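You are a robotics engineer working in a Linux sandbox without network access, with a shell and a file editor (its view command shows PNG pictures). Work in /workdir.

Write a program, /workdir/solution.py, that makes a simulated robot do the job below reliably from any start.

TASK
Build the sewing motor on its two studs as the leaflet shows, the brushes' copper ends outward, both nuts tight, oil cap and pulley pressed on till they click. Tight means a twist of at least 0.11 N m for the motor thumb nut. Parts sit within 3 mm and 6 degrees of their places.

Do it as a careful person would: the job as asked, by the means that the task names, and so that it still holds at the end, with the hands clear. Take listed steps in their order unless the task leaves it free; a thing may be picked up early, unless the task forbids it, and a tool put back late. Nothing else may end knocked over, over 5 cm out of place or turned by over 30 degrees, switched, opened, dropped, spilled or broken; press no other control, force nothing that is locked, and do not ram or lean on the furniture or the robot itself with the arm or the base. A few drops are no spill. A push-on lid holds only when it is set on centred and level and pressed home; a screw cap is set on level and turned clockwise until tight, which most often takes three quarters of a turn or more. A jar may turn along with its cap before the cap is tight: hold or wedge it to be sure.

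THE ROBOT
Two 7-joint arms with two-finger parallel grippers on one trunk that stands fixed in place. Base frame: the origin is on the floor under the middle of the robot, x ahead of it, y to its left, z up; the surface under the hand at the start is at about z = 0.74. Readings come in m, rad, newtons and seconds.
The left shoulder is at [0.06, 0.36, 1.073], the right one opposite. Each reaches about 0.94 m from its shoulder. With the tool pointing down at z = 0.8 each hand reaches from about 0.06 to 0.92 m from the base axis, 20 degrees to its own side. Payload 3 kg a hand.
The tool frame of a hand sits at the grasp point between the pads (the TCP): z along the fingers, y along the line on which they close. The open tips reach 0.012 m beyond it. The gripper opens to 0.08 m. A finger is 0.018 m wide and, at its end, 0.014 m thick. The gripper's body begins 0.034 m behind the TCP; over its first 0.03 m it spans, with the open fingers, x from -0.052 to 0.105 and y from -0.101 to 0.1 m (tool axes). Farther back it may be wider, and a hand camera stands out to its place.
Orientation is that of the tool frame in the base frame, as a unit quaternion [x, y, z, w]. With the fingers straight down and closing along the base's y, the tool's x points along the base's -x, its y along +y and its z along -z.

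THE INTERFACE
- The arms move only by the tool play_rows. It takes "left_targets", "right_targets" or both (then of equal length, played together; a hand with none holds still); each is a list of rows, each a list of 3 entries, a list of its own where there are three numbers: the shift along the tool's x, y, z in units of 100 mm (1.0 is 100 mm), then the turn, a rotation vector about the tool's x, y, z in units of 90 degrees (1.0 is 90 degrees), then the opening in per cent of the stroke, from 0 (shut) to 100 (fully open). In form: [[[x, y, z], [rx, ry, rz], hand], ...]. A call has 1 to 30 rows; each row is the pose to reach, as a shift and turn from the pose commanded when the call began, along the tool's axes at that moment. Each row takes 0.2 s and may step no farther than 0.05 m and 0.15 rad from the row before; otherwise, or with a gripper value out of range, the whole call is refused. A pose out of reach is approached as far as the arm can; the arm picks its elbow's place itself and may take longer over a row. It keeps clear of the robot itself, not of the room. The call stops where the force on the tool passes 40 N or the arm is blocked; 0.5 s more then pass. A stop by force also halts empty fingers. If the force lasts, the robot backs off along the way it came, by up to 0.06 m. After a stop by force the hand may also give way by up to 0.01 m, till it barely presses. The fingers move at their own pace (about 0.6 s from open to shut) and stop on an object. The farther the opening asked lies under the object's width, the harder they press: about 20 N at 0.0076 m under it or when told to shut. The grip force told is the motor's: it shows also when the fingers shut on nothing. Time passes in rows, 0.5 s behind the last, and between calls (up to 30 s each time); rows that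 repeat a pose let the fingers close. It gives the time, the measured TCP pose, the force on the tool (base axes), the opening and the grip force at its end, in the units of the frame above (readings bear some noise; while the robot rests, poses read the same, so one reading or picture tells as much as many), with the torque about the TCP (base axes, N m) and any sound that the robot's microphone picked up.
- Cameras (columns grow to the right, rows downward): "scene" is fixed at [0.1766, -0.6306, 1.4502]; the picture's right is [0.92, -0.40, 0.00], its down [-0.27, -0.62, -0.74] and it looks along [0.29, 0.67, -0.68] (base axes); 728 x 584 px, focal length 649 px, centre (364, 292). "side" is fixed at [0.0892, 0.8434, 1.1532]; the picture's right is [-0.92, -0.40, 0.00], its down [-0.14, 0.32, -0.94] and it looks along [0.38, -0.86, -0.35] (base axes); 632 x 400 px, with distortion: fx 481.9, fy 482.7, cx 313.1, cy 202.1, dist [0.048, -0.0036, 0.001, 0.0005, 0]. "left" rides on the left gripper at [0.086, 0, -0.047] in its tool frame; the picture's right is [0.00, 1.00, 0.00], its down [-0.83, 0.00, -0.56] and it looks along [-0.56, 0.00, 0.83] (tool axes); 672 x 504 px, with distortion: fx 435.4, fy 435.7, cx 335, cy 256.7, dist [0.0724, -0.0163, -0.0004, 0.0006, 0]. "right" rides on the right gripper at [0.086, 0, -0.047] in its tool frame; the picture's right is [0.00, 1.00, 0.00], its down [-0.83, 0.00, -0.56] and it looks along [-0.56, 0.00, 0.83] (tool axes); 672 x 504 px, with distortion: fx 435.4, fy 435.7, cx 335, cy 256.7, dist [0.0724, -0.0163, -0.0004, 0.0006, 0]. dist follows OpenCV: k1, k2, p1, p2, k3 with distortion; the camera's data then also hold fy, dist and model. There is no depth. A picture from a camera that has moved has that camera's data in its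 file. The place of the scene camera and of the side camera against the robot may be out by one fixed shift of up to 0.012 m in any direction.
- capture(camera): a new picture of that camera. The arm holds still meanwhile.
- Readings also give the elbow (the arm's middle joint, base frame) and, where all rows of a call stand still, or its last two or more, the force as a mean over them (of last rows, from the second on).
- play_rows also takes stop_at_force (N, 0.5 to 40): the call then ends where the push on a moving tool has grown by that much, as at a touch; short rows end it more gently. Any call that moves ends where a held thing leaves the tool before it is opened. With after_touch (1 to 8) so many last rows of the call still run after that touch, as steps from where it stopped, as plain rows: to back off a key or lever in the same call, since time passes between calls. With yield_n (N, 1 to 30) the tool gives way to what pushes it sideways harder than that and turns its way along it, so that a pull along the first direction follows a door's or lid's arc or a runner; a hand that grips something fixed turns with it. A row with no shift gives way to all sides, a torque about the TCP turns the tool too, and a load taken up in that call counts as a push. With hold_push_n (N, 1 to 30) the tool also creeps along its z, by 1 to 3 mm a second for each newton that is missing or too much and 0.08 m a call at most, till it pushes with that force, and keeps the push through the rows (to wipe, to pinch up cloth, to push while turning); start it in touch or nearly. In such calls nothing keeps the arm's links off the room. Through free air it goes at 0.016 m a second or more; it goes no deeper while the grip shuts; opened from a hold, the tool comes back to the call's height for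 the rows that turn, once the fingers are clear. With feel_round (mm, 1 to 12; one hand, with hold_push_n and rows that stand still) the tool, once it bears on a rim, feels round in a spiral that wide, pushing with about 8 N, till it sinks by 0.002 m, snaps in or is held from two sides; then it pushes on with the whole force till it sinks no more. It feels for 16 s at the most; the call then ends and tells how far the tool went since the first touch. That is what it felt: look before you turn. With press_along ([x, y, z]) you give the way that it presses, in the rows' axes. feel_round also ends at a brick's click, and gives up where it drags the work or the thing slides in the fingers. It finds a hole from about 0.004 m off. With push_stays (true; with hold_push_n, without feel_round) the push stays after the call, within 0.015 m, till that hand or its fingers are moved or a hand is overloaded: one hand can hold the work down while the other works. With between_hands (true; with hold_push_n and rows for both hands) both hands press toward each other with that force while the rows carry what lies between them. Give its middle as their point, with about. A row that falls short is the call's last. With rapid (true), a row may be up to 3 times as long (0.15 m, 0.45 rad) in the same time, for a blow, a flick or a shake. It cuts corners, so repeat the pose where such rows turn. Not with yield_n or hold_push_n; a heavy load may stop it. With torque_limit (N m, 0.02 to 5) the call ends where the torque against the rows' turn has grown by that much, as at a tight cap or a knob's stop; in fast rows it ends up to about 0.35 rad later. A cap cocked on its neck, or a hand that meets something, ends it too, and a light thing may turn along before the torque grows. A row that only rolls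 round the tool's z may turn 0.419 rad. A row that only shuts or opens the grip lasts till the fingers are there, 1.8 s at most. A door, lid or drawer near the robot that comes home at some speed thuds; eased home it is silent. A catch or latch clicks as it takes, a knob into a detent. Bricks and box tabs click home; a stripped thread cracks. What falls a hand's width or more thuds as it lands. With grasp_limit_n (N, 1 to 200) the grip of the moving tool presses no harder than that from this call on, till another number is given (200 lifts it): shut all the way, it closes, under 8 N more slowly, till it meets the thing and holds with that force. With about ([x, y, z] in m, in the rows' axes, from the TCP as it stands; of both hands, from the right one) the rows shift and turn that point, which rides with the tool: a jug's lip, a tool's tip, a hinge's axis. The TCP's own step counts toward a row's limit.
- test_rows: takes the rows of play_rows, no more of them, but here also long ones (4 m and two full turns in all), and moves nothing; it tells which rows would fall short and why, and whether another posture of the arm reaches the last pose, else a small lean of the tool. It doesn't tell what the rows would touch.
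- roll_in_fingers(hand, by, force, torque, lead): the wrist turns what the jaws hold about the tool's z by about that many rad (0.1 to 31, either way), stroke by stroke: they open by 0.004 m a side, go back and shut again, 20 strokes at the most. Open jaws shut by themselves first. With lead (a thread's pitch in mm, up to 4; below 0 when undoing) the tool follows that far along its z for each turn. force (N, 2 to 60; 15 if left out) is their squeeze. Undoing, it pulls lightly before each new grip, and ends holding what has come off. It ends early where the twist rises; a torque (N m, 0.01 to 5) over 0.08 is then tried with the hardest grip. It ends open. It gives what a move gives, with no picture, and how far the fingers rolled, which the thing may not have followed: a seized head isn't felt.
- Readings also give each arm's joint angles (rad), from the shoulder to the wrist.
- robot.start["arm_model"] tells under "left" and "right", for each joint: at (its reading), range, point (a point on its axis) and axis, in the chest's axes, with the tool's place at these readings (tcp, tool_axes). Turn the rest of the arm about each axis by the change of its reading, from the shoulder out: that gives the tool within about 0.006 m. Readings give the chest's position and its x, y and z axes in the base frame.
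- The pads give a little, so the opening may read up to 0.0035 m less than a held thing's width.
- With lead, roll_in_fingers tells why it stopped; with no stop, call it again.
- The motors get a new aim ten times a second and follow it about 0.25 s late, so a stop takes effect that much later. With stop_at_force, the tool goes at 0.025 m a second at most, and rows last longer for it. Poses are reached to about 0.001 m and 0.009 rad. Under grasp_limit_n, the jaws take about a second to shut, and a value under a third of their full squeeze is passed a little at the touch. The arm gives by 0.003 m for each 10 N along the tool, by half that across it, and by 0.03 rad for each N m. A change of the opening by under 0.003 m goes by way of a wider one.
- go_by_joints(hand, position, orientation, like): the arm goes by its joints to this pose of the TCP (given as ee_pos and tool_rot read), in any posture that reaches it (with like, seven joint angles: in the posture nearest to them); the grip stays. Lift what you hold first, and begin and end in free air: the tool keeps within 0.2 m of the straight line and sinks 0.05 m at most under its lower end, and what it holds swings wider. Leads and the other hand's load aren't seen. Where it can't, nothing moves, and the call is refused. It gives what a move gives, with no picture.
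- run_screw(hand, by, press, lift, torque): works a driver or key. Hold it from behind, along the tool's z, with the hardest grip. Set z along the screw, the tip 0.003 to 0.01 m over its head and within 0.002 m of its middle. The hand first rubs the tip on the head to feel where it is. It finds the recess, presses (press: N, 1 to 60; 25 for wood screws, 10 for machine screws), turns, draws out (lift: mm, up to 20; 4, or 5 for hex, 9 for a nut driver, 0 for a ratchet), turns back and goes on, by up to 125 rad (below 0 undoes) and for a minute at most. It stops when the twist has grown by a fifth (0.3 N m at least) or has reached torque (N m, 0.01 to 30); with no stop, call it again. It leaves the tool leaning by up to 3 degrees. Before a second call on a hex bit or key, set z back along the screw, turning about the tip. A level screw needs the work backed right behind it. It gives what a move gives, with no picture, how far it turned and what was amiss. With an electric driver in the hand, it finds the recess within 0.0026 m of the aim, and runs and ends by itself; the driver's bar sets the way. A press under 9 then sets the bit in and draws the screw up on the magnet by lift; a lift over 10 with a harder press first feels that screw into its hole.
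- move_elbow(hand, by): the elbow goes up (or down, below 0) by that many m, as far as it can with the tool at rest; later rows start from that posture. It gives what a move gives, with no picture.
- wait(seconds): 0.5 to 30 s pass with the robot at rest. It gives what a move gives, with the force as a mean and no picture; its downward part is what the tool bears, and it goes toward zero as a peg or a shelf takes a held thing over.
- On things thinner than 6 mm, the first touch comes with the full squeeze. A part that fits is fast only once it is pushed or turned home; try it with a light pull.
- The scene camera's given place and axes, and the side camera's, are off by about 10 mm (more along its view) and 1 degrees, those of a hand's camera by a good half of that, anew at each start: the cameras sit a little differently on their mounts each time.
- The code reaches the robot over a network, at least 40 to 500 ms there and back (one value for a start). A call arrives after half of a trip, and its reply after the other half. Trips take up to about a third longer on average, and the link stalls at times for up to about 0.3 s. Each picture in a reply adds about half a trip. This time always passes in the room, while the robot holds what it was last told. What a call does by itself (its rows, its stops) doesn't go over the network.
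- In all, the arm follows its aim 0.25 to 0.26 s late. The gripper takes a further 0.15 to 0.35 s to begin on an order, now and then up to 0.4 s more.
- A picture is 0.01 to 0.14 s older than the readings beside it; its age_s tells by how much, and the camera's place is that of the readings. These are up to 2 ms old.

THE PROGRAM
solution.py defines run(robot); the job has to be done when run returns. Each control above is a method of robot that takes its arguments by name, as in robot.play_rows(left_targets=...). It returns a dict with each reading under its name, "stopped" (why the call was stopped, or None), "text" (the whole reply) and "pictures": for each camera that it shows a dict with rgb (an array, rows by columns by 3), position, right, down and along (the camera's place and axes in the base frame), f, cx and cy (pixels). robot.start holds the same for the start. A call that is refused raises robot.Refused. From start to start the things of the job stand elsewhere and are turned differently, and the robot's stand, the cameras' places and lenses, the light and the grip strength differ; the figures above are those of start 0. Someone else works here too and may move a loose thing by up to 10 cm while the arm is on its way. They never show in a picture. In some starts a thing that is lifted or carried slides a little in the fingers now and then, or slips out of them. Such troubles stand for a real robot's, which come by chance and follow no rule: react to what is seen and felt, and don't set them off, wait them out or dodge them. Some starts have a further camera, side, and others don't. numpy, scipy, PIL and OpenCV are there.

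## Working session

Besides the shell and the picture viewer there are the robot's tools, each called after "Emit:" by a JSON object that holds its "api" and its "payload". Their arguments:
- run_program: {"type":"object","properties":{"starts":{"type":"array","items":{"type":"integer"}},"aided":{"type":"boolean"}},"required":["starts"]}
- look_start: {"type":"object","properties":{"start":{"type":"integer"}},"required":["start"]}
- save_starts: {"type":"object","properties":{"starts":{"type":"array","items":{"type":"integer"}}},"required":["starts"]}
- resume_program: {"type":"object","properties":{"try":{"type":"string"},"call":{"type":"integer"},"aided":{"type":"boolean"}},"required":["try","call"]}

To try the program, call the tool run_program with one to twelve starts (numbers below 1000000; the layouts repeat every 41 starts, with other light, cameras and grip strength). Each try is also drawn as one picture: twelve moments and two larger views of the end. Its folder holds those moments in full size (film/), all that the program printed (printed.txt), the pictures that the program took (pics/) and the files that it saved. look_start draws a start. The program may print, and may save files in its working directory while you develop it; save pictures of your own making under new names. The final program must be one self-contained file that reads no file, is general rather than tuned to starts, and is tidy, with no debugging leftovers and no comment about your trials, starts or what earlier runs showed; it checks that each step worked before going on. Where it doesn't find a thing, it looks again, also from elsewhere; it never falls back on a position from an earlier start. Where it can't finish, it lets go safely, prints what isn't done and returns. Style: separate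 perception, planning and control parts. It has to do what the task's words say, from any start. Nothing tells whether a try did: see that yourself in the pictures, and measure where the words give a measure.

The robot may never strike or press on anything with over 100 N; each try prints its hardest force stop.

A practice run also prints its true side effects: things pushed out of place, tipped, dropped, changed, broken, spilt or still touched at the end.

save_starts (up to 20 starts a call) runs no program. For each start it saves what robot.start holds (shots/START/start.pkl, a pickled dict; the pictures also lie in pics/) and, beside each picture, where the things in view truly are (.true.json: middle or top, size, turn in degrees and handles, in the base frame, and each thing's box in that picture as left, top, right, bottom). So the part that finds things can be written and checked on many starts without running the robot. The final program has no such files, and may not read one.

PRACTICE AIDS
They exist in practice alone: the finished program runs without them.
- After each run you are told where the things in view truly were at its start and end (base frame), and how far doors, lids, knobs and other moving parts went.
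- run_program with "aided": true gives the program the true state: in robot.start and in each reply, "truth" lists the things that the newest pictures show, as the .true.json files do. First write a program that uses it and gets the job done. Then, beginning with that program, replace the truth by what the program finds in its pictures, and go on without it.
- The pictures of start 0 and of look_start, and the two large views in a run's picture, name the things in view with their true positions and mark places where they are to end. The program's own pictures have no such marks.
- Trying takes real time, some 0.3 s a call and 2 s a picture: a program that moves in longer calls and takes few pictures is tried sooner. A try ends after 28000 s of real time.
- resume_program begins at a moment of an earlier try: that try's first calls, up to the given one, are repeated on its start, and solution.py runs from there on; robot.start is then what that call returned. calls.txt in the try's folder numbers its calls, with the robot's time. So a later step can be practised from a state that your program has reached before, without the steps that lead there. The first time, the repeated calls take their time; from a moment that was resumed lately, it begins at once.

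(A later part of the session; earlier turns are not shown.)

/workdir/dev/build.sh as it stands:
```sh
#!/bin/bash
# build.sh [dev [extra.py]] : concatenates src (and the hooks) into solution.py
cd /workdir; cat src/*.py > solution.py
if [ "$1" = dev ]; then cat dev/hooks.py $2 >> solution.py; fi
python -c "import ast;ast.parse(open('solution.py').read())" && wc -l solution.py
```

```bash
cd /workdir; cat src/i_grip.py
```

```text
# ======================================================================================
# Planning: how to take a part, and where to set it down
# ======================================================================================

HOVER = 0.05
TOPPLING = 61 * DEG


class Pinch:
    """Two opposite faces that the fingers may close on, and the places of touch midway between them (part frame)."""

    def __init__(self, azimuth, width, along, heights, cost=0):
        self.azimuth, self.width, self.cost = azimuth * DEG, width * MM, cost
        self.across = turn(Z * self.azimuth) @ Y
        self.touch = apply(upright((0, 0, 0), self.azimuth), MM * np.array([(x, 0, z) for x in along for z in heights]))


def all_round(width, *bands, azimuths=range(0, 180, 15), cost=0):
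    heights = np.concatenate([np.arange(low, high + 0.1) for low, high in bands])
    return [Pinch(azimuth, width, [0], heights, cost) for azimuth in azimuths]


def flats_and_ends(along, flats, ends):
    return [Pinch(0, 53.8, along, flats)] + all_round(67.8, ends, azimuths=range(50, 131, 20))


# The first pinch of a kind is the one by which it is fitted; for round parts they all are alike.
PINCHES = {BUSH: all_round(15.9, (0.7, 12.7)), WICK: all_round(28, (0.4, 6.4)), FAN: all_round(39.6, (0.3, 7.3)),
           WASHER: all_round(15.9, (0.2, 3.2)), CAP: all_round(33.8, (0.4, 7.4)), SLEEVE: all_round(11.7, (0.4, 9.4)),
           NUT: all_round(17.8, (5, 12.8)), PULLEY: all_round(21.9, (0, 2), (10, 14)),
           ARMATURE: all_round(33.8, (40, 62)) + all_round(6.2, (82, 100), azimuths=[0], cost=6) + all_round(6.2, (102, 120), azimuths=[0], cost=9),
           PLATE: flats_and_ends((-3, 0, 3), (0.5, 2, 4, 6), (0.5, 15.5)),
           FIELD: flats_and_ends(range(-16, 17, 4), range(4, 41, 4), (4, 41)),
           SHIELD: flats_and_ends((-8, -4, 0, 4, 8), (19.5, 22, 24.5), (4, 24)),
           BRUSH: [Pinch(0, 15.7, (-2.8, -1, 1, 2.8), (3.5, 5.5, 7.5, 9.5, 11.5)), Pinch(90, 5.8, (-4, -2, 0, 2, 4), range(1, 12, 2))]}


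class Hold:
    """How the tool sits on a part (in the part's frame), the width between the pads, and how the part is to be set down."""

    def __init__(self, tool, width, cost=0.0, down=None, askew=False):
        self.tool, self.width, self.cost, self.down, self.askew = tool, width, cost, down, askew


class Stop:
    """A tool pose to go to, the pose from which it is approached (hover), and the arm's posture there."""

    def __init__(self, index, pose, hover, posture, opening, cost):
        self.index, self.pose, self.hover, self.posture, self.opening, self.cost = index, pose, hover, posture, opening, cost


class Transfer:
    """One arm takes a part; it then fits it, or (with put) sets it down at the pose down."""

    def __init__(self, arm, part, hold, pick, put=None, down=None):
        self.arm, self.part, self.hold, self.pick, self.put, self.down = arm, part, hold, pick, put, down


def squared(part):
    """A part's pose; that of a round one turned about its axis so that its y is level."""
    if part.kind.period or abs(wrap(tilt_of(part.pose), np.pi)) < 0.5 * DEG:
        return part.pose
    return part.pose @ upright((0, 0, 0), np.arctan2(-part.pose[2, 1], -part.pose[2, 0]))


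def stops(room, arm, poses, hovers, costs, widths, ignore=(), load=None):
    """Those of the poses that the arm reaches and that leave room for open fingers, roughly the best first."""
    poses, hovers = np.array(poses), np.array(hovers)
    costs = costs + dislike(arm, hovers)
    for width in set(widths):
        alike = np.flatnonzero(np.array(widths) == width)
        costs[alike[room.fixed_gap(poses[alike], hand_boxes(width + 4 * MM)) < 0.8 * MM]] = np.inf
    usable = np.flatnonzero(np.isfinite(costs))
    if not len(usable):
        return
    Q, effort = arm.chain.postures(poses[usable], arm.joints)
    waiting = []
    for k in np.argsort(effort + costs[usable])[:np.isfinite(effort).sum()]:
        index, cost = usable[k], effort[k] + costs[usable[k]]
        while waiting and waiting[0].cost <= cost:
            yield waiting.pop(0)
        path = np.array([poses[index], *line_between(poses[index], hovers[index], 4)])
        gaps = {}
        for opening in np.minimum(widths[index] + np.array([14, 9, 4.5]) * MM, FULL_OPENING):
            if room.fixed_gap(path, hand_boxes(opening)).min() > 0.8 * MM:
                gaps[opening] = min(room.parts_gap(path, hand_boxes(opening, load), ignore).min(), (opening - widths[index]) / 2)
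                if gaps[opening] > 4.4 * MM:
                    break
        opening = max(gaps, key=gaps.get, default=None)
        if opening and gaps[opening] > 1 * MM:
            postures, ok = arm.chain.follows(path, Q[k])
            if ok.all() and room.arm_gap(arm.chain, postures[[0, -1]], ignore).min() > 0:
                tight = 0.6 * max(0, 5 - gaps[opening] / MM)
                waiting = sorted(waiting + [Stop(index, poses[index], hovers[index], postures[-1], opening, cost + tight)],
                                 key=lambda stop: stop.cost)
    yield from waiting


def picks(room, arm, part, holds, ignore=()):
    poses = [squared(part) @ hold.tool for hold in holds]
    return stops(room, arm, poses, [pose @ frame(Z * -HOVER) for pose in poses], [hold.cost for hold in holds],
                 [hold.width for hold in holds], [part, *ignore])


def fitting_holds(step, on_peg=True):
    """The holds by which a part can be fitted: straight from above."""
    pinches = PINCHES[step.kind][:1] if step.kind.period else [pinch for pinch in PINCHES[step.kind] if not pinch.cost]
    tips = step.tips if on_peg else max(step.tips, 1.2 * MM)
    return [Hold(frame(Z * (tips + FINGER_TIP), grip_axes(pinch.azimuth + half)) @ frame(X * -step.lead), step.width or pinch.width)
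            for pinch in pinches for half in (0, np.pi)]


def seat_stops(room, arm, motor, step):
    """For the two headings along the studs' line (seat frame: 0 or half a turn): how the arm gets to the seat, if at all."""
    found = {}
    for half, hold in enumerate(fitting_holds(step)[:2]):
        pose = motor.seat(step) @ hold.tool
        pose[2, 3] = max(pose[2, 3], LOWEST_BETWEEN_STUDS)
        hover = pose.copy()
        hover[2, 3] = STUD_TOP + step.tips + FINGER_TIP + 0.027
        stop = next(stops(room, arm, [pose], [hover], [0], [hold.width], motor.parts), None)
        if stop and step.kind is NUT:
            rolled = np.array([pose @ upright((0, 0, 0), roll) for roll in np.linspace(-STROKE, STROKE, 5) / 2])
            postures, ok = arm.chain.follows(rolled, stop.posture)
            clear = room.hand_gap(rolled, stop.opening, ignore=motor.parts).min() > 0.002
            stop = stop if ok.all() and clear and room.arm_gap(arm.chain, postures, motor.parts).min() > 0 else None
        if stop:
            found[half] = stop
    return found


def plan_seating(room, arm, motor, step):
    """How an arm gets to a step's seat with what it holds: the half turn (0 or 1) and the stop."""
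    seats = seat_stops(room, arm, motor, step)
    if step.kind is BRUSH and arm.load:
        seats = {half: stop for half, stop in seats.items() if (arm.load.in_hand[0, 0] < 0) == half}
    if not seats:
        raise Trouble("the %s arm doesn't reach the motor" % arm.side)
    return min(seats.items(), key=lambda seat: seat[1].cost)


def plan_fitting(room, seats, step, part, ignore=(), most=np.inf):
    """The best way to take a part so that it can go straight to its seat; seats has each arm's seat_stops."""
    if tilt_of(part.pose) > 50 * DEG:
        return None
    plans = []
    for arm, reached in seats.items():
        holds = [hold for k, hold in enumerate(fitting_holds(step, part.on_peg)) if reached and (step.kind is not BRUSH or k in reached)]
        pick = next(picks(room, arm, part, holds, ignore), None) if holds else None
        if pick and pick.cost < most:
            cost = pick.cost + min(stop.cost for stop in reached.values()) + 0.7 * arm.parked
            plans.append((cost, Transfer(arm, part, holds[pick.index], pick)))
    return min(plans, key=lambda plan: plan[0], default=(0, None))[1]


def rightings(part, pinch):
    """How a part may be turned about a pinch to be set down: upright, or on its side if it is upside down.

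    It may be let go somewhat short of that, to settle by itself; a flat part that can't stand on its side is let go
    as soon as it will topple upright. Gives pairs of its axes when set down and a cost.
    """
    up = squared(part)[2, :3]
    angle = np.arctan2(np.cross(up, Z) @ pinch.across, up[2])
    shorts = (0,) if part.kind is ARMATURE else (0, 7, 14, 21)
    if abs(angle) < 135 * DEG:
        return [(turn(pinch.across * np.sign(angle) * short * DEG), short / 5) for short in shorts]
    if part.kind in (CAP, FAN):
        return [(turn(pinch.across * side * TOPPLING), 0) for side in (1, -1)]
    sides = [side for side in (1, -1) for rest in part.kind.rests if abs(rest[2, 2]) < 0.5
             and (not part.kind.period or turn(pinch.across * side * np.pi / 2)[2] @ rest[2] > 0.9)]
    return [(turn(pinch.across * side * (90 + short) * DEG), short / 7) for side in sides for short in shorts]


def topples(down):
    return abs(tilt_of(down) - TOPPLING) < 1e-6


def levelled(R):
    """The axes that a part takes when it is let go on level ground."""
    axis = R[:, 2]
    return swing(axis, axis * ([0, 0, 1] if abs(axis[2]) > 0.42 else [1, 1, 0])) @ R


def seat_pads(room, part, pinch, width, axes, down, lift):
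    """Where the pads cover most of a pinch while the palm clears the part and the tips clear the ground, at both ends of the way."""
    pose, centre = squared(part), pinch.touch.mean(0)
    grid = np.array(list(itertools.product(np.arange(-8, 8.1, 1), [0], np.arange(-20, 2, 0.5)))) * MM
    touch = ((pinch.touch - centre) @ axes)[None] - grid[:, None]
    covered = (np.abs(touch[..., 0]) < 7.5 * MM) & (touch[..., 2] > -4 * MM) & (touch[..., 2] < FINGER_TIP - 0.6 * MM)
    spans = [np.where(covered, touch[..., k], -1).max(1) - np.where(covered, touch[..., k], 1).min(1) for k in (0, 2)]
    span = np.where(covered.any(1), np.hypot(*spans), 0)
    tips = centre + (grid[:, None] + box_corners(hand_boxes(width + 6 * MM)[:1])) @ axes.T
    clear = (room.headroom(apply(pose, tips)).min(1) > 1.0 * MM) & ((tips @ down[2]).min(1) + lift > (part.shape.points @ down[2]).min() + 0.6 * MM)
    points = (part.shape.points - centre) @ axes
    clear &= grid[:, 2] < points[np.abs(points[:, 0]) < 0.026, 2].min() + 0.0285
    merit = np.where(clear & (span > 3 * MM), np.minimum(span, 0.012) - 0.25 * np.abs(grid[:, 0]) - 0.05 * np.abs(grid[:, 2] + 0.004), -1)
    k = merit.argmax()
    return frame(centre + axes @ grid[k], axes), 250 * (0.012 - merit[k]) if merit[k] > 0 else np.inf


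def shifting_holds(room, part, righting, askew):
    """The holds by which a part can be set down elsewhere: as it lies, or (righting) standing better than that.

    With askew, the fingers meet the part at a slant, as they have to in tight places.
    """
    holds, R = [], squared(part)[:3, :3]
    in_stand = righting and part.kind is ARMATURE
    skews = [(0, 0)]
    if askew:
        skews = [(12, 0), (-12, 0)] + [(0, a) for a in (15, -15, 30, -30) if part.kind is BRUSH or abs(R[2, 2]) < 0.5]
    leans = (0, -14, 20) if askew else (0, 15, -12, -20, -29, 30, 39, 47)
    as_it_lies = [(levelled(R), 0)] + [(R, 4)] * bool(8 * DEG < tilt_of(R) < 25 * DEG)
    for pinch, (roll, twist), sign in itertools.product(PINCHES[part.kind], np.array(skews) * DEG, (1, -1)):
        y = sign * pinch.across
        level = abs(R[2] @ y)
        if level > (0.47 if part.kind.period or abs(R[2, 2]) > 0.5 else 0.03):
            continue
        z = unit(-R[2] + (R[2] @ y) * y)
        square = np.c_[np.cross(y, z), y, z] @ turn(Z * twist) @ turn(X * roll)
        width = pinch.width + min(np.ptp(part.shape.points @ z), 0.016) * np.sin(abs(roll)) + 0.016 * np.sin(abs(twist))
        for lean in np.array(leans) * DEG:
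            axes = square @ turn(Y * lean)
            for down, cost in rightings(part, pinch) if righting else as_it_lies:
                put_lean = np.arctan2((down @ axes)[2, 0], -(down @ axes)[2, 2])
                least, most, lift = (-50, 79, STAND_DEPTH) if in_stand else (-30.5, 93, 0.03) if topples(down) else (-30.5, 48.5, 0)
                if least * DEG < put_lean < most * DEG:
                    tool, grip_cost = seat_pads(room, part, pinch, width, axes, down, lift)
                    cost += grip_cost + pinch.cost + 2 * (lean ** 2 + put_lean ** 2 + level) + 4 * abs(twist)
                    if cost < np.inf and box_gap(hand_boxes(width)[3:], apply(inverse(tool), part.shape.points)) > 0.003:
                        holds.append(Hold(tool, width, cost, down, askew))
    return holds


def free_spots(room, part, motor, arms):
    """A few places on the board with room round them, within easy reach of the arms."""
    x, y = np.meshgrid(*[np.arange(0.05 - half, half - 0.045, 0.02) for half in BOARD_HALF])
    spots = apply(room.board, np.c_[x.ravel(), y.ravel(), 0 * x.ravel()])
    cost = 2 * np.linalg.norm(spots - motor.base.middle, axis=1) + 25 * np.maximum(0.13 - room.leaflet_gap(spots), 0)
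    for other in room.parts:
        gap = np.linalg.norm((spots - other.middle)[:, :2], axis=1) - other.footprint - part.footprint
        wanted = 0.11 if other.top > BOARD_Z + 0.06 else 0.05
        cost += np.where(gap < 0.015, np.inf, 40 * np.maximum(wanted - gap, 0))
    for arm in arms:
        cost += 20 * np.maximum(np.abs(np.linalg.norm((spots - arm.chain.pivots[0])[:, :2], axis=1) - 0.54) - 0.12, 0)
    chosen = []
    for spot in spots[np.argsort(cost)[:np.isfinite(cost).sum()]]:
        if len(chosen) < 4 and all(np.linalg.norm(spot - other) > 0.05 for other in chosen):
            chosen.append(spot)
    return chosen


def plan_put(room, arm, part, hold, spots, then=lambda down: True, ignore=()):
    """Where to set down a part that is held so: (stop, the part's pose there) or None; then has to agree to that pose."""
    yaws = np.arange(0, 360, 30) * DEG
    if part.kind is ARMATURE and tilt_of(hold.down) < 50 * DEG:
        downs = [upright(room.berths[0].pose[:3, 3], yaw) for yaw in yaws]
    else:
        downs = [room.rest_pose(part.shape, turn(Z * yaw) @ hold.down, spot) for spot in spots for yaw in yaws]
    lowest = apply(downs[0] @ hold.tool, box_corners(hand_boxes(hold.width + 14 * MM)))[:, 2].min() - BOARD_Z
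    if topples(hold.down):
        downs, lowest = [shifted(down, Z * max(0, rise - lowest)) for rise in (0.005, 0.02) for down in downs], 0.005
    poses = [shifted(down @ hold.tool, Z * np.clip(0.001 - lowest, 0.0005, 0.008)) for down in downs]
    options = stops(room, arm, poses, [shifted(pose, Z * 0.04) for pose in poses], 0.4 * (np.arange(len(poses)) // len(yaws)),
                    [hold.width] * len(poses), [part, *ignore])
    for stop in itertools.islice(options, 4):
        if then(downs[stop.index]):
            return stop, downs[stop.index]
    return None


def plan_unloading(room, arm, motor, hold=None):
    """Where to set down what an arm holds: turned as hold has it if that can be, else much as it hangs in an upright hand."""
    load = arm.load
    part = Part(load.kind, arm.pose @ load.in_hand)
    spots = free_spots(room, part, motor, [arm])
    for down in ([hold.down] if hold else []) + [levelled(grip_axes(0, lean * DEG) @ load.in_hand[:3, :3]) for lean in (0, 30, -20)]:
        put = plan_put(room, arm, part, Hold(inverse(load.in_hand), load.width + 1.2 * MM, down=down), spots) if spots else None
        if put:
            return put
    raise Trouble("no place to set down the %s" % load.kind.name)


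def plan_lowering(room, arm):
    """The pose that an arm's load takes on the ground straight below it; None if something is in the way."""
    pose = arm.pose @ arm.load.in_hand
    down = room.rest_pose(arm.load.shape, pose[:3, :3], apply(pose, arm.load.shape.middle))
    way = line_between(arm.pose, shifted(down @ inverse(arm.load.in_hand), Z * 0.005), 12)
    standing = arm.load.kind is ARMATURE and tilt_of(down) < 50 * DEG
    gaps = room.hand_gap(way, arm.width + 0.006), room.parts_gap(way, hand_boxes(arm.width, arm.load_points))
    return None if standing or np.min(gaps) < 0 or not room.may_hold(down[:3, 3]) else down


def plan_shift(room, arms, motor, part, righting, askew=False, fitters=(), then=lambda down: True, ignore=()):
    """A way to take a part and set it down with room round it (the armature, when it is righted: in its stand)."""
    holds = shifting_holds(room, part, righting, askew)
    streams = [zip(picks(room, arm, part, holds, ignore), itertools.repeat(arm)) for arm in arms] if holds else []
    for pick, arm in itertools.islice(heapq.merge(*streams, key=lambda option: option[0].cost), 12):
        spots = free_spots(room, part, motor, [arm] if arm in fitters else [arm, *fitters[:1]])
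        put = plan_put(room, arm, part, holds[pick.index], spots, then, ignore) if spots else None
        if put:
            return Transfer(arm, part, holds[pick.index], pick, *put)
    return None


def plan_step(room, arms, motor, step, parts):
    """The next transfer towards fitting one of the parts: straight to its seat, else to a better place, else clearing a neighbour away."""
    seats = {arm: seat_stops(room, arm, motor, step) for arm in arms}
    fitters = [arm for arm in arms if seats[arm]]
    if not fitters:
        raise Trouble("no arm reaches the motor")

    def shift(part, ignore=()):
        def can_go_on(down):
            there = Part(part.kind, settled(room, part.shape, down))
            if tilt_of(there.pose) < 50 * DEG:
                return plan_fitting(room, seats, step, there, [part])
            return plan_shift(room, arms, motor, there, True, fitters=fitters, ignore=[part])

        ways = [(True, False)] * bool(tilt_of(part.pose) > 50 * DEG) + [(False, False), (False, True)]
        return first(plan_shift(room, arms, motor, part, righting, askew, fitters, can_go_on, ignore) for righting, askew in ways)

    def clearing(part):
        near = sorted((other for other in room.parts if other is not part and other.kind in PINCHES and other not in motor.parts
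                       and not other.on_peg), key=lambda other: np.linalg.norm(other.middle - part.middle) - other.shape.radius)
        return first(plan_shift(room, arms, motor, other, False, askew) for other in near[:3]
                     if plan_fitting(room, seats, step, part, [other]) or shift(part, [other]) for askew in (False, True))

    parts = sorted(parts, key=lambda part: -part.merit)
    easy, any_way = (functools.partial(plan_fitting, room, seats, step, most=most) for most in (5.5, np.inf))
    plan = first(way(part) for way in (easy, shift, any_way, clearing) for part in parts)
    if plan is None:
        raise Trouble("no way to take the %s" % step.kind.name, parts[0].middle)
    return plan


def settled(room, shape, down):
    """How a shape that is let go at a slant will come to lie."""
    return down if tilt_of(down) < 0.5 * DEG else room.rest_pose(shape, levelled(down[:3, :3]), apply(down, shape.middle))
```

```bash
cd /workdir; cat src/k_arm.py src/m_bench.py
```

```text
# ======================================================================================
# Control: one arm
# ======================================================================================

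class Load:
    """What a hand holds: its kind, its pose in the tool frame, and the width between the pads."""

    def __init__(self, kind, in_hand, width):
        self.kind, self.shape, self.in_hand, self.width = kind, kind.shape, in_hand, width


class Arm:
    """Moves one arm, and keeps its last readings, the pose it was told (aim) and what it holds.

    While the hand is close to something, way_out has the opening and the pose that take it clear again.
    """

    def __init__(self, robot, side):
        self.robot, self.side = robot, side
        self.chain = Chain(robot.start["arm_model"][side], np.array(robot.start["chest position"]))
        self.camera = Camera(side)
        self.load = self.way_out = None
        self.parked = False
        self.heard = ""
        self.missed = []
        self.read(robot.start)
        self.aim = self.pose
        self.opening = min(self.width, FULL_OPENING)

    def read(self, reply):
        self.pose = frame(reply[self.side + "_ee_pos"], Rotation.from_quat(reply[self.side + "_tool_rot"]).as_matrix())
        self.joints = np.array(reply[self.side + "_joint angles"])
        self.force = np.array(reply.get(self.side + "_mean force", reply[self.side + "_force"]))
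        self.width = reply[self.side + "_width"]
        self.stopped = reply.get("stopped")
        self.heard += "".join(line for line in reply.get("text", "").splitlines() if line.startswith("heard"))

    def check_load(self):
        load = self.load
        if load and (self.width < 0.002 or "left the tool" in (self.stopped or "")):
            self.grip(min(load.width + 0.004, FULL_OPENING))
            raise Slipped("the %s slipped out" % load.kind.name, self.pose[:3, 3])

    @property
    def span(self):
        """The opening to reckon with for clearance."""
        return self.width if self.load else self.opening

    @property
    def load_points(self):
        return apply(self.load.in_hand, self.load.shape.points) if self.load else None

    def play(self, rows, **options):
        """Plays rows of (pose, opening); True if they all ran."""
        base = inverse(self.aim)
        targets = [[list((base @ pose)[:3, 3] / 0.1), list(turn_vector((base @ pose)[:3, :3]) / (np.pi / 2)),
                    float(np.clip(100 * opening / FULL_OPENING, 0, 100))] for pose, opening in rows]
        path = [self.aim] + [pose for pose, _ in rows]
        try:
            self.read(self.robot.play_rows(**{self.side + "_targets": targets}, **options))
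        except self.robot.Refused as refusal:
            raise Trouble("the %s arm refused a move: %s" % (self.side, refusal))
        self.aim, self.opening = rows[-1]
        self.parked = False
        if self.stopped:
            self.aim = nearest_on(path, self.pose) if "row's line" in self.stopped else self.pose
        distance, angle = gap_between(self.aim, self.pose)
        astray = np.linalg.norm(self.force) < 4 and (distance > 0.004 or angle > 0.03)
        if astray:
            self.aim = self.pose
        self.check_load()
        return not (self.stopped or astray)

    def move(self, target, pace=0.045, rest=0, opening=None, **options):
        """Goes straight to target in rows of pace metres, then rests for some rows; True if it got there."""
        opening = self.opening if opening is None else opening
        distance, angle = gap_between(self.aim, target)
        line = line_between(self.aim, target, int(max(1, np.ceil(distance / pace), np.ceil(angle / 0.14))))
        rows = [(pose, opening) for pose in line] + [(target, opening)] * rest
        return all(self.play(rows[k:k + 30], **options) for k in range(0, len(rows), 30))

    def go(self, target, **options):
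        if not self.move(target, **options):
            raise Trouble("the %s arm didn't get there (%s)" % (self.side, self.stopped or "out of reach"))

    def shift(self, by, height):
        """Shifts the tool sideways by most of that, and to a height. The arm follows no step under a millimetre, hence the hop."""
        goal = frame([*(self.aim[:2, 3] + 0.75 * by[:2]), height], self.aim[:3, :3])
        return self.play([(shifted(goal, Z * 0.0025), self.opening), (goal, self.opening)], stop_at_force=5)

    def grip(self, opening):
        if opening > 0:
            self.load = None
        self.play([(self.aim, opening)])

    def wait(self, seconds=0.5):
        self.read(self.robot.wait(seconds=seconds))
        self.check_load()

    def withdraw(self):
        """Takes the hand clear of what it was working on."""
        if self.way_out:
            opening, pose = self.way_out
            if not self.load and abs(self.opening - opening) > 1e-4:
                self.grip(opening)
            self.way_out = None
            self.move(pose, pace=0.015)

    def swing(self, pose, joints, splits=2):
        """Goes by the joints; where the robot doesn't take that, in halves, and at last in straight pieces."""
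        try:
            self.read(self.robot.go_by_joints(hand=self.side, position=list(pose[:3, 3]), like=list(joints),
                                              orientation=list(Rotation.from_matrix(pose[:3, :3]).as_quat())))
        except self.robot.Refused:
            if not splits:
                self.go(pose)
                return
            middle = (self.joints + joints) / 2
            self.swing(self.chain.tools(middle[None])[0], middle, splits - 1)
            self.swing(pose, joints, splits - 1)
            return
        self.parked = False
        self.aim = self.pose if self.stopped else pose
        self.check_load()
        if self.stopped:
            raise Trouble("the %s arm was stopped on its way (%s)" % (self.side, self.stopped))

    def travel(self, room, goal, posture, opening=None):
        """Goes to goal by a route that keeps clear of the room; empty fingers end at the given opening."""
        if opening is not None and opening < self.opening - 1e-4:
            self.grip(opening)
        try:
            for pose, joints in plan_route(room, self, goal, posture):
                self.go(pose) if joints is None else self.swing(pose, joints)
        except Slipped:
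            raise
        except Trouble:
            self.missed.append(goal)
            raise
        if opening is not None and opening > self.opening + 1e-4:
            self.grip(opening)

    def park(self, room):
        """Swings out to its own side, where the other arm doesn't come."""
        if not self.parked:
            places = [room.parking(self.chain.side) - Y * self.chain.side * inward for inward in (0, 0.07)]
            poses = [frame(place, grip_axes(heading * DEG)) for place in places for heading in range(0, 360, 45)]
            found = first_clear(room, self, poses, 2 * (np.arange(len(poses)) // 8))
            if not found:
                raise Trouble("no place to park the %s arm" % self.side)
            self.travel(room, *found[1:])
            self.parked = True

    def look(self):
        """A picture, once the arm has come to rest."""
        self.wait()
        picture = self.robot.capture(camera=self.side)["pictures"][self.side]
        return View(picture, self.camera, self.pose[:3, 3], self.width)


# ======================================================================================
# The job: looking round
# ======================================================================================

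SIDE_SLANT = 38 * DEG
SWEEP = [(-0.09, 0.33), (0.1, 0.33), (0.1, 0.11), (-0.09, 0.11)]


class Bench:
    """The two arms and what is known of the room; it takes the looks that keep this true."""

    def __init__(self, robot):
        self.arms = [Arm(robot, side) for side in ("left", "right")]
        self.room = Room()
        self.motor = None
        self.doubted, self.refuted = [], []

    def make_way_for(self, arm):
        for other in self.arms:
            if other is not arm and self.room.board is not None:
                other.park(self.room)

    def see(self, point, distance, headings=ANY_HEADING, slant=0.0, arm=None):
        """Views of point: one, by the given arm or the one that is placed best, or none if no arm gets there."""
        for _ in range(3):
            looks = [(look[0] + 1.5 * looker.parked, looker, look[1:]) for looker in ([arm] if arm else self.arms)
                     if (look := plan_look(self.room, looker, point, distance, headings, slant))]
            if not looks:
                break
            _, looker, goal = min(looks, key=lambda look: look[0])
            try:
                self.make_way_for(looker)
                looker.travel(self.room, *goal, None if looker.load else FULL_OPENING)
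                return [looker.look()]
            except Slipped:
                raise
            except Trouble as trouble:
                print(trouble)
        return []

    def sweep(self, arm, heading=0.0, slant=0.0):
        """Views that cover the arm's half of the board and the table round it."""
        return [view for x, y in SWEEP for view in
                self.see(apply(self.room.board, [x, y * arm.chain.side, 0]), 0.33, [heading, heading + np.pi], slant, arm)]

    def circle(self, base, arm):
        """Close views of the base from four sides."""
        return [view for k in range(4) for view in
                self.see(base.middle, 0.21, [yaw_of(base.pose) + (25 + 90 * k) * DEG], CAMERA_PITCH, arm)]

    def survey(self, heading=0.0):
        """Finds the board, the base and the parts, and how the hand cameras sit."""
        room = self.room = Room()
        for arm in self.arms:
            arm.camera = Camera(arm.side)
            arm.move(at_height(arm.aim, 1.14))
        high = [view for arm in self.arms for view in
                self.see(np.array([0.52, 0.2 * arm.chain.side, BOARD_Z]), 0.54, [np.pi + heading], 8 * DEG, arm)]
        room.board = find_board(high)
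        balance_colours(high)
        base = find_base(room, high) or find_base(room, [view for arm in self.arms for view in self.sweep(arm, heading + np.pi / 2)])
        if base is None:
            raise Trouble("the motor's base isn't in sight")
        base = Part(BASE, upright([*base.pose[:2, 3], BOARD_Z], yaw_of(base.pose)))
        room.parts, wide, close = [base], [], []
        for arm in self.arms:
            wide += self.sweep(arm, heading)
            close += self.circle(base, arm)
        calibrate(high + wide + close, [base])
        if any(sum(edge_merit([view], base) > 0.3 for view in close if view.camera is arm.camera) < 2 for arm in self.arms):
            raise Trouble("the views of the base don't agree")
        del close
        room.board = find_board(wide)
        balance_colours(wide)
        room.parts += find_pegged(room, wide)
        room.set_stand(room.parts[-1])
        room.leaflet = find_leaflet(high + wide, room.board)
        self.motor = Motor(base)
        room.parts += find_parts(room, wide, LOOSE, room.parts)

    def loose(self, kind=None):
        """The known parts that still have to be fitted."""
        return [part for part in self.room.parts if part.kind in PINCHES and part not in self.motor.parts and kind in (None, part.kind)]

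    def wanted(self):
        return [step.kind for step in STEPS[len(self.motor.parts) - 1:]]

    def missing(self):
        """The kinds that still have to be fitted, and of which no loose part is known."""
        wanted = self.wanted()
        for part in self.loose():
            if part.kind in wanted:
                wanted.remove(part.kind)
        return wanted

    def unconfirmed(self, views):
        """The loose parts that the views don't show. Where they should, a large one is forgotten and a small one is in doubt."""
        unseen = []
        for part in (part for part in self.loose() if not part.on_peg):
            near = seen_in(views, part.middle, part.shape.radius)
            if not near or refit(near, part, 0.003, screens_for(self.room, part)).merit < LIKELY:
                part.sure &= not near
                if near and part.shape.radius > SMALL:
                    self.room.parts.remove(part)
                else:
                    unseen.append(part)
        return unseen

    def refresh(self, views, thorough=False):
        """Finds the parts that are missing or have moved into sight; if thorough, also those that lean or lie on something."""
        room, unseen, weak = self.room, self.unconfirmed(views), []
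        for berth in room.berths:
            found = berth.kind in self.missing() and first(resight(room, view, berth) for view in seen_in(views, berth.middle))
            if found and found.merit > SURE and not any(overlap(found, part) for part in self.loose()):
                room.put_back(found)
        phantoms = [part for part in self.refuted if sum(overlap(part, other) for other in self.refuted) > 1]
        for found in find_parts(room, views, self.missing(), room.parts + phantoms, [part.kind for part in unseen]):
            gaps = {part: np.linalg.norm(part.middle - found.middle) for part in unseen if part.kind is found.kind and part in room.parts}
            if found.kind not in self.missing() and min(gaps.values(), default=np.inf) < 0.13:
                room.parts.remove(min(gaps, key=gaps.get))
            if found.kind in self.missing():
                (weak if thorough and found.merit < SURE else room.parts).append(found)
        for kind in self.missing() if thorough else ():
            rivals = [part for part in weak if part.kind is kind and part not in room.parts]
            room.parts += filter(None, [best_of(rivals + [find_tumbled(room, views, kind, room.parts + phantoms)])])

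    def examine(self, part, kinds=None):
        """Looks closely, from two or three sides, at what lies in a loose part's place, and enters that instead."""
        room, views, found = self.room, [], None
        kinds = kinds or [kind for kind in look_alikes(part.kind) if kind in self.wanted()]
        distance = 0.14 + 2 * part.shape.radius
        for count in (1, 2, 3):
            views += self.see(part.middle, distance, open_sides(room, part, distance, SIDE_SLANT, views), SIDE_SLANT)
            found = identify(room, views, kinds, part) if count > 1 else None
            if found and found.merit > SURE:
                break
        room.parts.remove(part)
        if found:
            found.sure = True
            room.parts.append(found)
        else:
            self.refuted.append(part)
            self.look_near(part.middle)

    def examined(self, kind):
        """The loose parts of a kind, after a close look at those that need one."""
        for part in self.loose(kind):
            if not part.sure and part in self.room.parts:
                self.examine(part)
        return [part for part in self.loose(kind) if part.sure]

    def examine_look_alikes(self, kind):
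        """Looks closely at the parts for which one of this kind may have been taken."""
        for other in (other for other in look_alikes(kind) if other is not kind):
            for part in self.loose(other):
                part.sure = False
            self.examined(other)

    def doubt(self, part):
        """Follows up a look from over a part that didn't bear it out; one on a peg is given three such looks."""
        self.doubted.append(part)
        if not part.on_peg and part.shape.radius < SMALL:
            self.examine(part)
        elif not part.on_peg or self.doubted.count(part) > 2:
            self.room.parts.remove(part)
            self.look_near(part.middle)

    def look_near(self, place):
        """Looks over the ground round a place where a part was last: from above, and while that leaves a doubt, from two sides."""
        point, views, known = np.array([*place[:2], BOARD_Z]), [], list(self.room.parts)
        away = np.arctan2(*(point - self.motor.base.middle)[1::-1])
        for count, (headings, slant) in enumerate(((ANY_HEADING, 0), ([away + 60 * DEG], 26), ([away - 60 * DEG], 26))):
            weak = [part for part in self.loose() if part not in known and part.merit < SURE]
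            if not views or weak or self.missing():
                views += self.see(point, 0.32, headings, slant * DEG)
                self.room.parts = [part for part in self.room.parts if part not in weak]
                self.refresh(views, count == 2)

    def look_everywhere(self, turn_number):
        """Looks over the whole bench, from other sides each time."""
        heading, slant = [(90, 0), (45, 22), (135, 22), (0, 0)][turn_number % 4]
        arms = sorted(self.arms, key=lambda arm: arm.parked)
        self.refresh([view for arm in arms for view in self.sweep(arm, heading * DEG, slant * DEG)], thorough=True)

    def find_motor(self, arm):
        """Makes sure where the motor stands, looking from farther off."""
        motor = self.motor
        for distance, bearing in ((0.26, 60), (0.36, 150), (0.36, 100)):
            headings = yaw_of(motor.base.pose) + np.array([bearing, bearing + 180]) * DEG
            for view in self.see(motor.base.middle, distance, headings, 25 * DEG, arm):
                if measure_motor(view, motor, arm.load):
                    return
                known, base = motor.base.pose, find_base(self.room, [view], self.loose() + held_part(view, arm.load))
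                if base:
                    motor.move_to(upright([*base.pose[:2, 3], BOARD_Z], yaw_of(turned_like(base, known))))
                    if measure_motor(view, motor, arm.load):
                        return
                    motor.move_to(known)
        raise Trouble("the motor isn't in sight")

    def side_views(self, arm, step):
        """Views of a step's seat from one side and then the other; a motor that isn't where it was is found again."""
        made_sure, bearings = False, [90, -90]
        while bearings:
            seat, bearing = self.motor.seat(step), bearings.pop(0)
            for view in self.see(apply(seat, step.kind.shape.middle), 0.17, [yaw_of(seat) + bearing * DEG], 35 * DEG, arm):
                yield view
                if not made_sure and not measure_motor(view, self.motor):
                    self.find_motor(arm)
                    made_sure, bearings = True, bearings + [bearing]

    def inspect(self, arm, step, view=None):
        """A step's part as it sits on the motor: as the given view shows it, or from the sides if that leaves a doubt."""
        found = []
        for view in itertools.chain(filter(None, [view]), self.side_views(arm, step)):
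            measure_motor(view, self.motor)
            found.append(measure_seated(view, self.motor, step))
            if found[-1].merit > 0.3 and self.motor.is_home(found[-1], step):
                return found[-1]
        return max(found, key=lambda part: part.merit, default=Part(step.kind, self.motor.seat(step)))
```

```bash
cd /workdir; export OMP_NUM_THREADS=1 OPENBLAS_NUM_THREADS=1; bash dev/build.sh dev; cat src/*.py >/tmp/final.py; python dev/names.py /tmp/final.py; timeout 200 python dev/mock1.py 45 | tail -5; cat dev/resume.txt 2>/dev/null; cat dev/hooks.py
```

```text
2947 solution.py
undefined []
unused ['run']
attrs set, never read set()
plan_shift unused {'down'}
edges unused {'eye'}
upper shield: the upper shield has slid in the fingers
   refound upper shield 0
pulley: the fingers didn't get round the pulley
The motor is built.
45 calls 597 16s
029_start141 58 81


# ---------------------------------------------------------------- development hooks
import pickle, time, os, traceback, sys, builtins
cv2.setNumThreads(1)
np.set_printoptions(precision=2, suppress=True, linewidth=220)
G = globals()
class D:
    calls = 0; clock = 0; truth = []; looks = 0; tag = ''; bench = None; last = None; t0 = time.time(); limit = 6000
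def print(*a):
    with open('log.txt', 'a') as f: builtins.print('[%4d %4.0f]' % (D.calls, D.clock), *a, file=f)
def _named():
    out = {}
    for k, v in G.items():
        if isinstance(v, type) and v.__module__ == D.__module__: out[k] = v
        if isinstance(v, Kind):
            out[k] = v; out[k + '.shape'] = v.shape
        if k in ('UP', 'DOWN', 'ON_X', 'ON_X_TOO', 'ON_Y'): out[k] = v
    return out
def dump(obj, path):
    ids = {id(v): k for k, v in _named().items()}
    class P(pickle.Pickler):
        def persistent_id(s, o): return 'robot' if isinstance(o, Spy) else ids.get(id(o))
    with open(path, 'wb') as f: P(f).dump(obj)
def undump(path, robot=None):
    names = dict(_named(), robot=robot)
    class U(pickle.Unpickler):
        def persistent_load(s, k): return names[k]
    return U(open(path, 'rb')).load()
class Spy:
    def __init__(s, r): s.r = r; s.start = r.start; s.Refused = r.Refused
    def __getattr__(s, n):
        f = getattr(s.r, n)
        def g(**k):
            D.calls += 1
            if time.time() - D.t0 > D.limit: print('REAL TIME OUT'); raise SystemExit
            try: r = f(**k)
            except s.Refused as e:
                print('REFUSED', n, e, {a: np.array(b) for a, b in k.items() if a in ('position', 'orientation', 'like')}); raise
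            D.clock = r.get('clock', D.clock)
            if 'left_width' in r: D.last = r
            if r.get('truth'): D.truth = r['truth']
            extra = [l for l in r['text'].split('\n') if l and not l.startswith(('stops so far', 'left', 'right', 'chest', 'clock', 'stopped', 'truth', 'taken', 'head pan')) and n != 'capture']
            h = k.get('hand') or ('left' if 'left_targets' in k else 'right')
            if 'torque_limit' in k:
                if r.get('stopped') or k['torque_limit'] > 0.08 or len(k[h + '_targets']) != 10:
                    print('    ~ limit %.3f rows %d' % (k['torque_limit'], len(k[h + '_targets'])), (r.get('stopped') or 'ran')[:18], 'w%.1f' % (1e3 * r[h + '_width']), 'g%.1f' % r[h + '_grasp_force'], 'T', np.array(r[h + '_wrist_torque']), 'F', np.array(r[h + '_force']), *extra, [(mm(t['centre'])[2], t.get('yaw')) for t in D.truth if 'nut' in t['name'] and np.linalg.norm(np.array(t['centre']) - r[h + '_ee_pos']) < 0.03])
            elif r.get('stopped') or extra:
                print('    .', n, 'z%.1f' % (1e3 * (r[h + '_ee_pos'][2] - BOARD_Z)), 'F', np.array(r[h + '_force']), 'T', np.array(r[h + '_wrist_torque']), (r.get('stopped') or '')[:150].replace('the commanded pose now', '').replace('the force on the tool changed by as much as was asked', 'FORCE')[:110], *extra)
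            return r
        return g
def wrapf(owner, name, before=None, after=None):
    f = owner[name] if isinstance(owner, dict) else getattr(owner, name)
    def g(*a, **k):
        if before: before(*a, **k)
        r = f(*a, **k)
        if after: after(r, *a, **k)
        return r
    owner.__setitem__(name, g) if isinstance(owner, dict) else setattr(owner, name, g)
def mm(v): return np.round(np.array(v) * 1e3, 1)
def lean(T): return np.arctan2(T[2, 0], -T[2, 2]) / DEG
def terr(part):
    key = {'thumb nut': 'nut', 'upper shield': 'upper end', 'motor base': 'lower end', 'oil wick': 'wick'}.get(part.kind.name, part.kind.name)
    c = [t for t in D.truth if key in t['name']]
    if not c: return ''
    t = min(c, key=lambda t: np.linalg.norm(t['centre'] - part.middle))
    return 'truth-%s tilt%d' % (mm(t['centre'] - part.middle), t['tilt'])
def desc(p): return 'None' if p is None else '%s at %s tilt %.0f yaw %.0f m%.2f %s' % (p.kind.name, mm(p.middle - Z * BOARD_Z), tilt_of(p.pose) / DEG, yaw_of(p.pose) / DEG, p.merit, terr(p))
def saved_look(v, arm):
    D.looks += 1; os.makedirs('looks', exist_ok=True)
    b = D.bench
    dump(dict(png=cv2.imencode('.png', v.rgb)[1], f={k: x for k, x in v.__dict__.items() if k not in ('rgb', 'usable')}, load=arm.load, room=b.room, motor=b.motor, truth=D.truth, tag=D.tag, aim=arm.aim), 'looks/%04d.pkl' % D.calls)
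wrapf(Arm, 'look', after=saved_look)
wrapf(Bench, '__init__', before=lambda s, r: setattr(D, 'bench', s))
wrapf(Bench, 'survey', after=lambda r, s, *a: [print('  found', desc(p)) for p in s.room.parts if not p.on_peg])
wrapf(Bench, 'refresh', before=lambda s, v, *a, **k: setattr(D, 'before', s.loose()), after=lambda r, s, v, *a, **k: print('  refresh', len(v), 'views:', 'missing', [k.name for k in s.missing()], 'new', [desc(p) for p in s.loose() if p not in D.before]))
def at_attempt(s, step):
    D.tag = step.name; os.makedirs('state', exist_ok=True); dump(s.bench, 'state/%d.pkl' % D.calls); print('==', step.name, 'real %.0f' % (time.time() - D.t0))
wrapf(Builder, 'attempt', before=at_attempt)
wrapf(G, 'plan_step', after=lambda p, *a: print('  plan', p.arm.side, p.part.kind.name, 'lean %.0f head %.0f c%.1f open+%.0f' % (lean(p.pick.pose), yaw_of(p.pick.pose) / DEG, p.pick.cost, 1e3 * (p.pick.opening - p.hold.width)), 'SKEW' * p.hold.askew, 'PUT lean %.0f tilt %.0f at %s' % (lean(p.put.pose), tilt_of(p.down) / DEG, mm(p.down[:2, 3])) if p.put else ''))
wrapf(Bench, 'examine', before=lambda s, p, *a: print('  > examine', desc(p), [k.name for x in a for k in x]))
wrapf(G, 'identify', after=lambda r, room, v, k, p: print('  identify', len(v), desc(r), 'TUMBLED' * (r is not None and not isinstance(r, Sighting)), 'moved', mm(r.middle - p.middle) if r else ''))
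wrapf(G, 'resight', after=lambda r, room, v, p, *a: print('  resight', desc(r), 'moved', mm(r.middle - p.middle) if r else ''))
wrapf(G, 'measure_gripped', after=lambda r, v, p, *a: print('  gripped w%.1f' % (v.opening * 1e3), 'in hand', mm(r[:3, 3]), 'vs', mm((inverse(v.tool) @ p.pose)[:3, 3]), 'm%.2f' % edge_merit([v], Part(p.kind, v.tool @ r)), 'grip', D.last[v.camera.side + '_grasp_force'], terr(Part(p.kind, v.tool @ r))))
wrapf(G, 'measure_load', after=lambda r, v, l, sc=(): print('  load m%.2f' % edge_merit([v], Part(l.kind, v.tool @ r), sc), 'w%.1f' % (v.opening * 1e3), '' if r is l.in_hand else 'SLID %s %.1f deg' % (mm(apply(r, l.shape.middle) - apply(l.in_hand, l.shape.middle)), slide_between(l.shape, r, l.in_hand)[1] / DEG), terr(Part(l.kind, v.tool @ r))))
wrapf(Builder, 'sight_motor', after=lambda r, s, arm, st: print('  miss(tool)', mm(r[0] @ arm.aim[:3, :3])[:2], 'z%.1f' % mm(arm.pose[2, 3] - BOARD_Z), 'pose-aim', mm((arm.pose - arm.aim)[:3, 3] @ arm.aim[:3, :3]), 'base', mm(s.motor.base.pose[:2, 3]), '%.2f' % (yaw_of(s.motor.base.pose) / DEG), 'm%.2f' % D.base_merit, '' if r[1] else 'UNSEEN', 'F', arm.force))
def _base_merit(r, v, m, load=None): D.base_merit = edge_merit([v], m.base, [p for p in m.parts[1:] if p.shape.radius > 0.016] + held_part(v, load))
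wrapf(G, 'measure_motor', after=_base_merit)
for n in ('find_motor', 'look_near', 'look_everywhere', 'doubt', 'examine_look_alikes'): wrapf(Bench, n, before=lambda *a, n=n: print('  >', n))
for n in ('drive_home', 'screw_down', 'uncover', 'set_down', 'let_go'): wrapf(Builder, n, before=lambda *a, n=n: print('  >', n))
def guarded(owner, name):
    f = getattr(owner, name)
    def g(*a, **k):
        try: return f(*a, **k)
        except Trouble: raise
        except Exception:
            print('BUG', traceback.format_exc()); raise Trouble('bug')
    setattr(owner, name, g)
for n in ('attempt', 'recover', 'uncover'): guarded(Builder, n)
guarded(Bench, 'look_everywhere'); guarded(Bench, 'examine_look_alikes')
def _push(arm, height, *a, f=Builder.push_home, **k):
    n = D.calls; r = f(arm, height, *a, **k); print('  pushed', r, 'in', D.calls - n, 'short %.1f' % mm(arm.pose[2, 3] - height), 'F', arm.force); return r
Builder.push_home = staticmethod(_push)
wrapf(G, 'measure_seated', after=lambda r, v, m, st: print('  seated', desc(r), 'off', mm(r.pose[:3, 3] - m.seat(st)[:3, 3])))
_run = run
def run(robot):
    t0 = time.time(); spy = Spy(robot)
    try:
        if robot.start['clock'] > 0:
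            d, n = open('/workdir/dev/resume.txt').read().split()[:2]
            D.calls = int(n); D.bench = bench = undump('/workdir/runs/%s/state/%s.pkl' % (d, n), spy)
            if 'experiment' in G: experiment(bench)
            else: build(bench)
        else: _run(spy)
    except (Exception, SystemExit): print(traceback.format_exc())
    print('END real %.0f cpu %.0f' % (time.time() - t0, time.process_time()))
    try: final_looks(spy)
    except (Exception, SystemExit): print(traceback.format_exc())
    builtins.print(open('log.txt').read().split('] END')[0].split('\n')[-2][:150])
def final_looks(spy):
    D.limit += 600
    if not spy.start.get('truth'): return
    seen = {}
    for c in spy.start['pictures']:
        for t in spy.capture(camera=c).get('truth', []): seen[t['name'], tuple(t['centre'])] = t
    b = D.bench.motor.base.pose
    for t in sorted(seen.values(), key=lambda t: t['centre'][2]): print('  true', t['name'], mm(apply(inverse(b), t['centre'])), 'tilt', t['tilt'], 'yaw %.0f' % wrap(t['yaw'] - yaw_of(b) / DEG, 360))
```

```bash
cd /workdir; grep -h "seated" runs/03[678]_*/log.txt | sed -E 's/.*seated (.*) at .* m([0-9.]+) .*/\1,\2/' | sort | awk -F, '{a[$1]=a[$1]" "$2} END{for(k in a) print k": "a[k]}' | cut -c1-260; cat dev/lg.sh; cat dev/tr.sh
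```

```text
thrust washer:  0.17 0.32 0.32 0.34 0.37 0.38 0.40 0.40 0.40 0.40 0.42 0.43 0.43 0.43 0.44 0.45 0.45 0.46 0.46 0.47 0.48 0.48 0.49 0.50 0.50 0.50 0.52 0.53 0.56 0.59 0.61
fan:  0.44 0.52 0.55 0.55 0.55 0.55 0.56 0.56 0.56 0.56 0.57 0.57 0.57 0.57 0.58 0.58 0.58 0.59 0.59 0.59 0.59 0.61 0.61 0.61 0.61 0.62 0.63 0.63 0.63
oil wick:  0.26 0.32 0.37 0.43 0.43 0.47 0.50 0.61 0.63 0.65 0.66 0.67 0.67 0.68 0.69 0.69 0.69 0.70 0.70 0.70 0.71 0.71 0.71 0.71 0.71 0.71 0.72 0.72 0.72 0.72 0.72 0.72 0.73 0.73 0.73 0.73 0.73 0.73 0.73 0.73 0.74 0.74 0.74 0.74 0.74 0.74 0.74 0.74 0.74 0.75
stud sleeve:  0.04 0.05 0.05 0.05 0.44 0.44 0.46 0.46 0.46 0.46 0.48 0.48 0.48 0.49 0.49 0.50 0.50 0.52 0.52 0.52 0.53 0.53 0.53 0.53 0.54 0.54 0.54 0.54 0.54 0.55 0.55 0.55 0.56 0.56 0.56 0.57 0.57 0.58 0.58 0.58 0.58 0.58 0.58 0.58 0.58 0.59 0.59 0.60 0.60 0
upper shield:  0.35 0.47 0.49 0.50 0.50 0.53 0.55 0.58 0.58 0.58 0.59 0.59 0.59 0.59 0.59 0.59 0.61 0.61 0.63 0.63 0.64 0.64 0.64 0.66 0.67 0.67 0.67 0.68 0.69
pulley:  0.60 0.60 0.60 0.62 0.63 0.63 0.63 0.63 0.64 0.65 0.65 0.66 0.67 0.67 0.67 0.68 0.72 0.72 0.74
oil cap:  0.65 0.67 0.68 0.68 0.69 0.70 0.70 0.70 0.71 0.71 0.72 0.72 0.72 0.72 0.73 0.73 0.73 0.73 0.73 0.73 0.74 0.74 0.74 0.74 0.74 0.76 0.76 0.76
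bearing bush:  0.16 0.31 0.44 0.46 0.47 0.48 0.49 0.49 0.50 0.50 0.52 0.52 0.53 0.54 0.54 0.55 0.56 0.56 0.56 0.56 0.57 0.57 0.57 0.58 0.59 0.59 0.60 0.60 0.60 0.60 0.60 0.61 0.62 0.62 0.62 0.62 0.63 0.63 0.63 0.63 0.63 0.63 0.64 0.64 0.64 0.64 0.64 0.64 0.65 
armature:  0.07 0.09 0.50 0.52 0.53 0.54 0.56 0.56 0.56 0.57 0.58 0.59 0.60 0.60 0.60 0.61 0.61 0.61 0.61 0.61 0.62 0.62 0.62 0.62 0.63 0.64 0.64 0.64 0.65 0.66 0.67
thumb nut:  0.02 0.03 0.29 0.61 0.61 0.62 0.64 0.64 0.64 0.66 0.66 0.67 0.68 0.68 0.69 0.69 0.69 0.69 0.69 0.70 0.70 0.70 0.70 0.70 0.71 0.71 0.71 0.71 0.72 0.72 0.72 0.72 0.72 0.73 0.74 0.74 0.74 0.74 0.74 0.75 0.75 0.75 0.76 0.76 0.77 0.78 0.78
    tight = seated and (sum(stopped_by(TIGHTER:   40 * DEG  40 * DEG
    if seated and (sum(stopped_by(TIGHTER:   40 * DEG  40 * DEG
carbon brush:  0.06 0.07 0.09 0.11 0.24 0.26 0.30 0.31 0.33 0.34 0.34 0.35 0.35 0.35 0.37 0.38 0.39 0.40 0.42 0.42 0.43 0.45 0.45 0.45 0.45 0.46 0.48 0.49 0.50 0.50 0.51 0.52 0.53 0.53 0.53 0.53 0.54 0.54 0.54 0.54 0.56 0.56 0.57 0.57 0.58 0.58 0.58 0.59 0.59 
field stack:  0.56 0.58 0.59 0.59 0.59 0.60 0.60 0.61 0.61 0.63 0.63 0.64 0.65 0.65 0.65 0.66 0.66 0.67 0.67 0.67 0.68 0.69 0.69 0.69 0.69 0.69 0.70 0.70 0.72
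brush plate:  0.46 0.47 0.47 0.48 0.50 0.51 0.51 0.52 0.52 0.52 0.53 0.53 0.53 0.54 0.54 0.54 0.55 0.55 0.55 0.56 0.56 0.56 0.56 0.56 0.56 0.57 0.57 0.57 0.57 0.57 0.58 0.59 0.61 0.62 0.62 0.62 0.62 0.65 0.66 0.66 0.69 0.69 0.69
#!/bin/bash
# lg.sh RUN from to [width]: log lines of calls from..to
f=$(ls -d /workdir/runs/$1* | tail -1)/log.txt
awk -v a=$2 -v b=$3 '{ if (match($0,/^\[ *[0-9]+/)) n=substr($0,2,RLENGTH-1)+0; if (n>=a && n<=b) print }' $f | sed -e 's/stopped ([a-z]* hand): //' -e 's/  */ /g' -e 's/\[ /[/g' -e 's/ \]/]/g' -e 's/ T \[[^]]*\]//' -e 's/FORCE.*measured one/FORCE/' -e 's/play_rows //' -e 's/ (the readings are from.*//'| cut -c1-${4:-170}
#!/bin/bash
# tr.sh RUNPREFIX : the troubles of each try
for d in /workdir/runs/$1*; do echo "#### $(basename $d) $(grep -h 'END real' $d/log.txt)"; grep -E '^\[ *[0-9]+ +[0-9]+\] [a-zA-Z]' $d/log.txt | grep -v "END real" | sed -e 's/  */ /g' -e 's/\[ /[/' | cut -c1-${2:-130}; done
```

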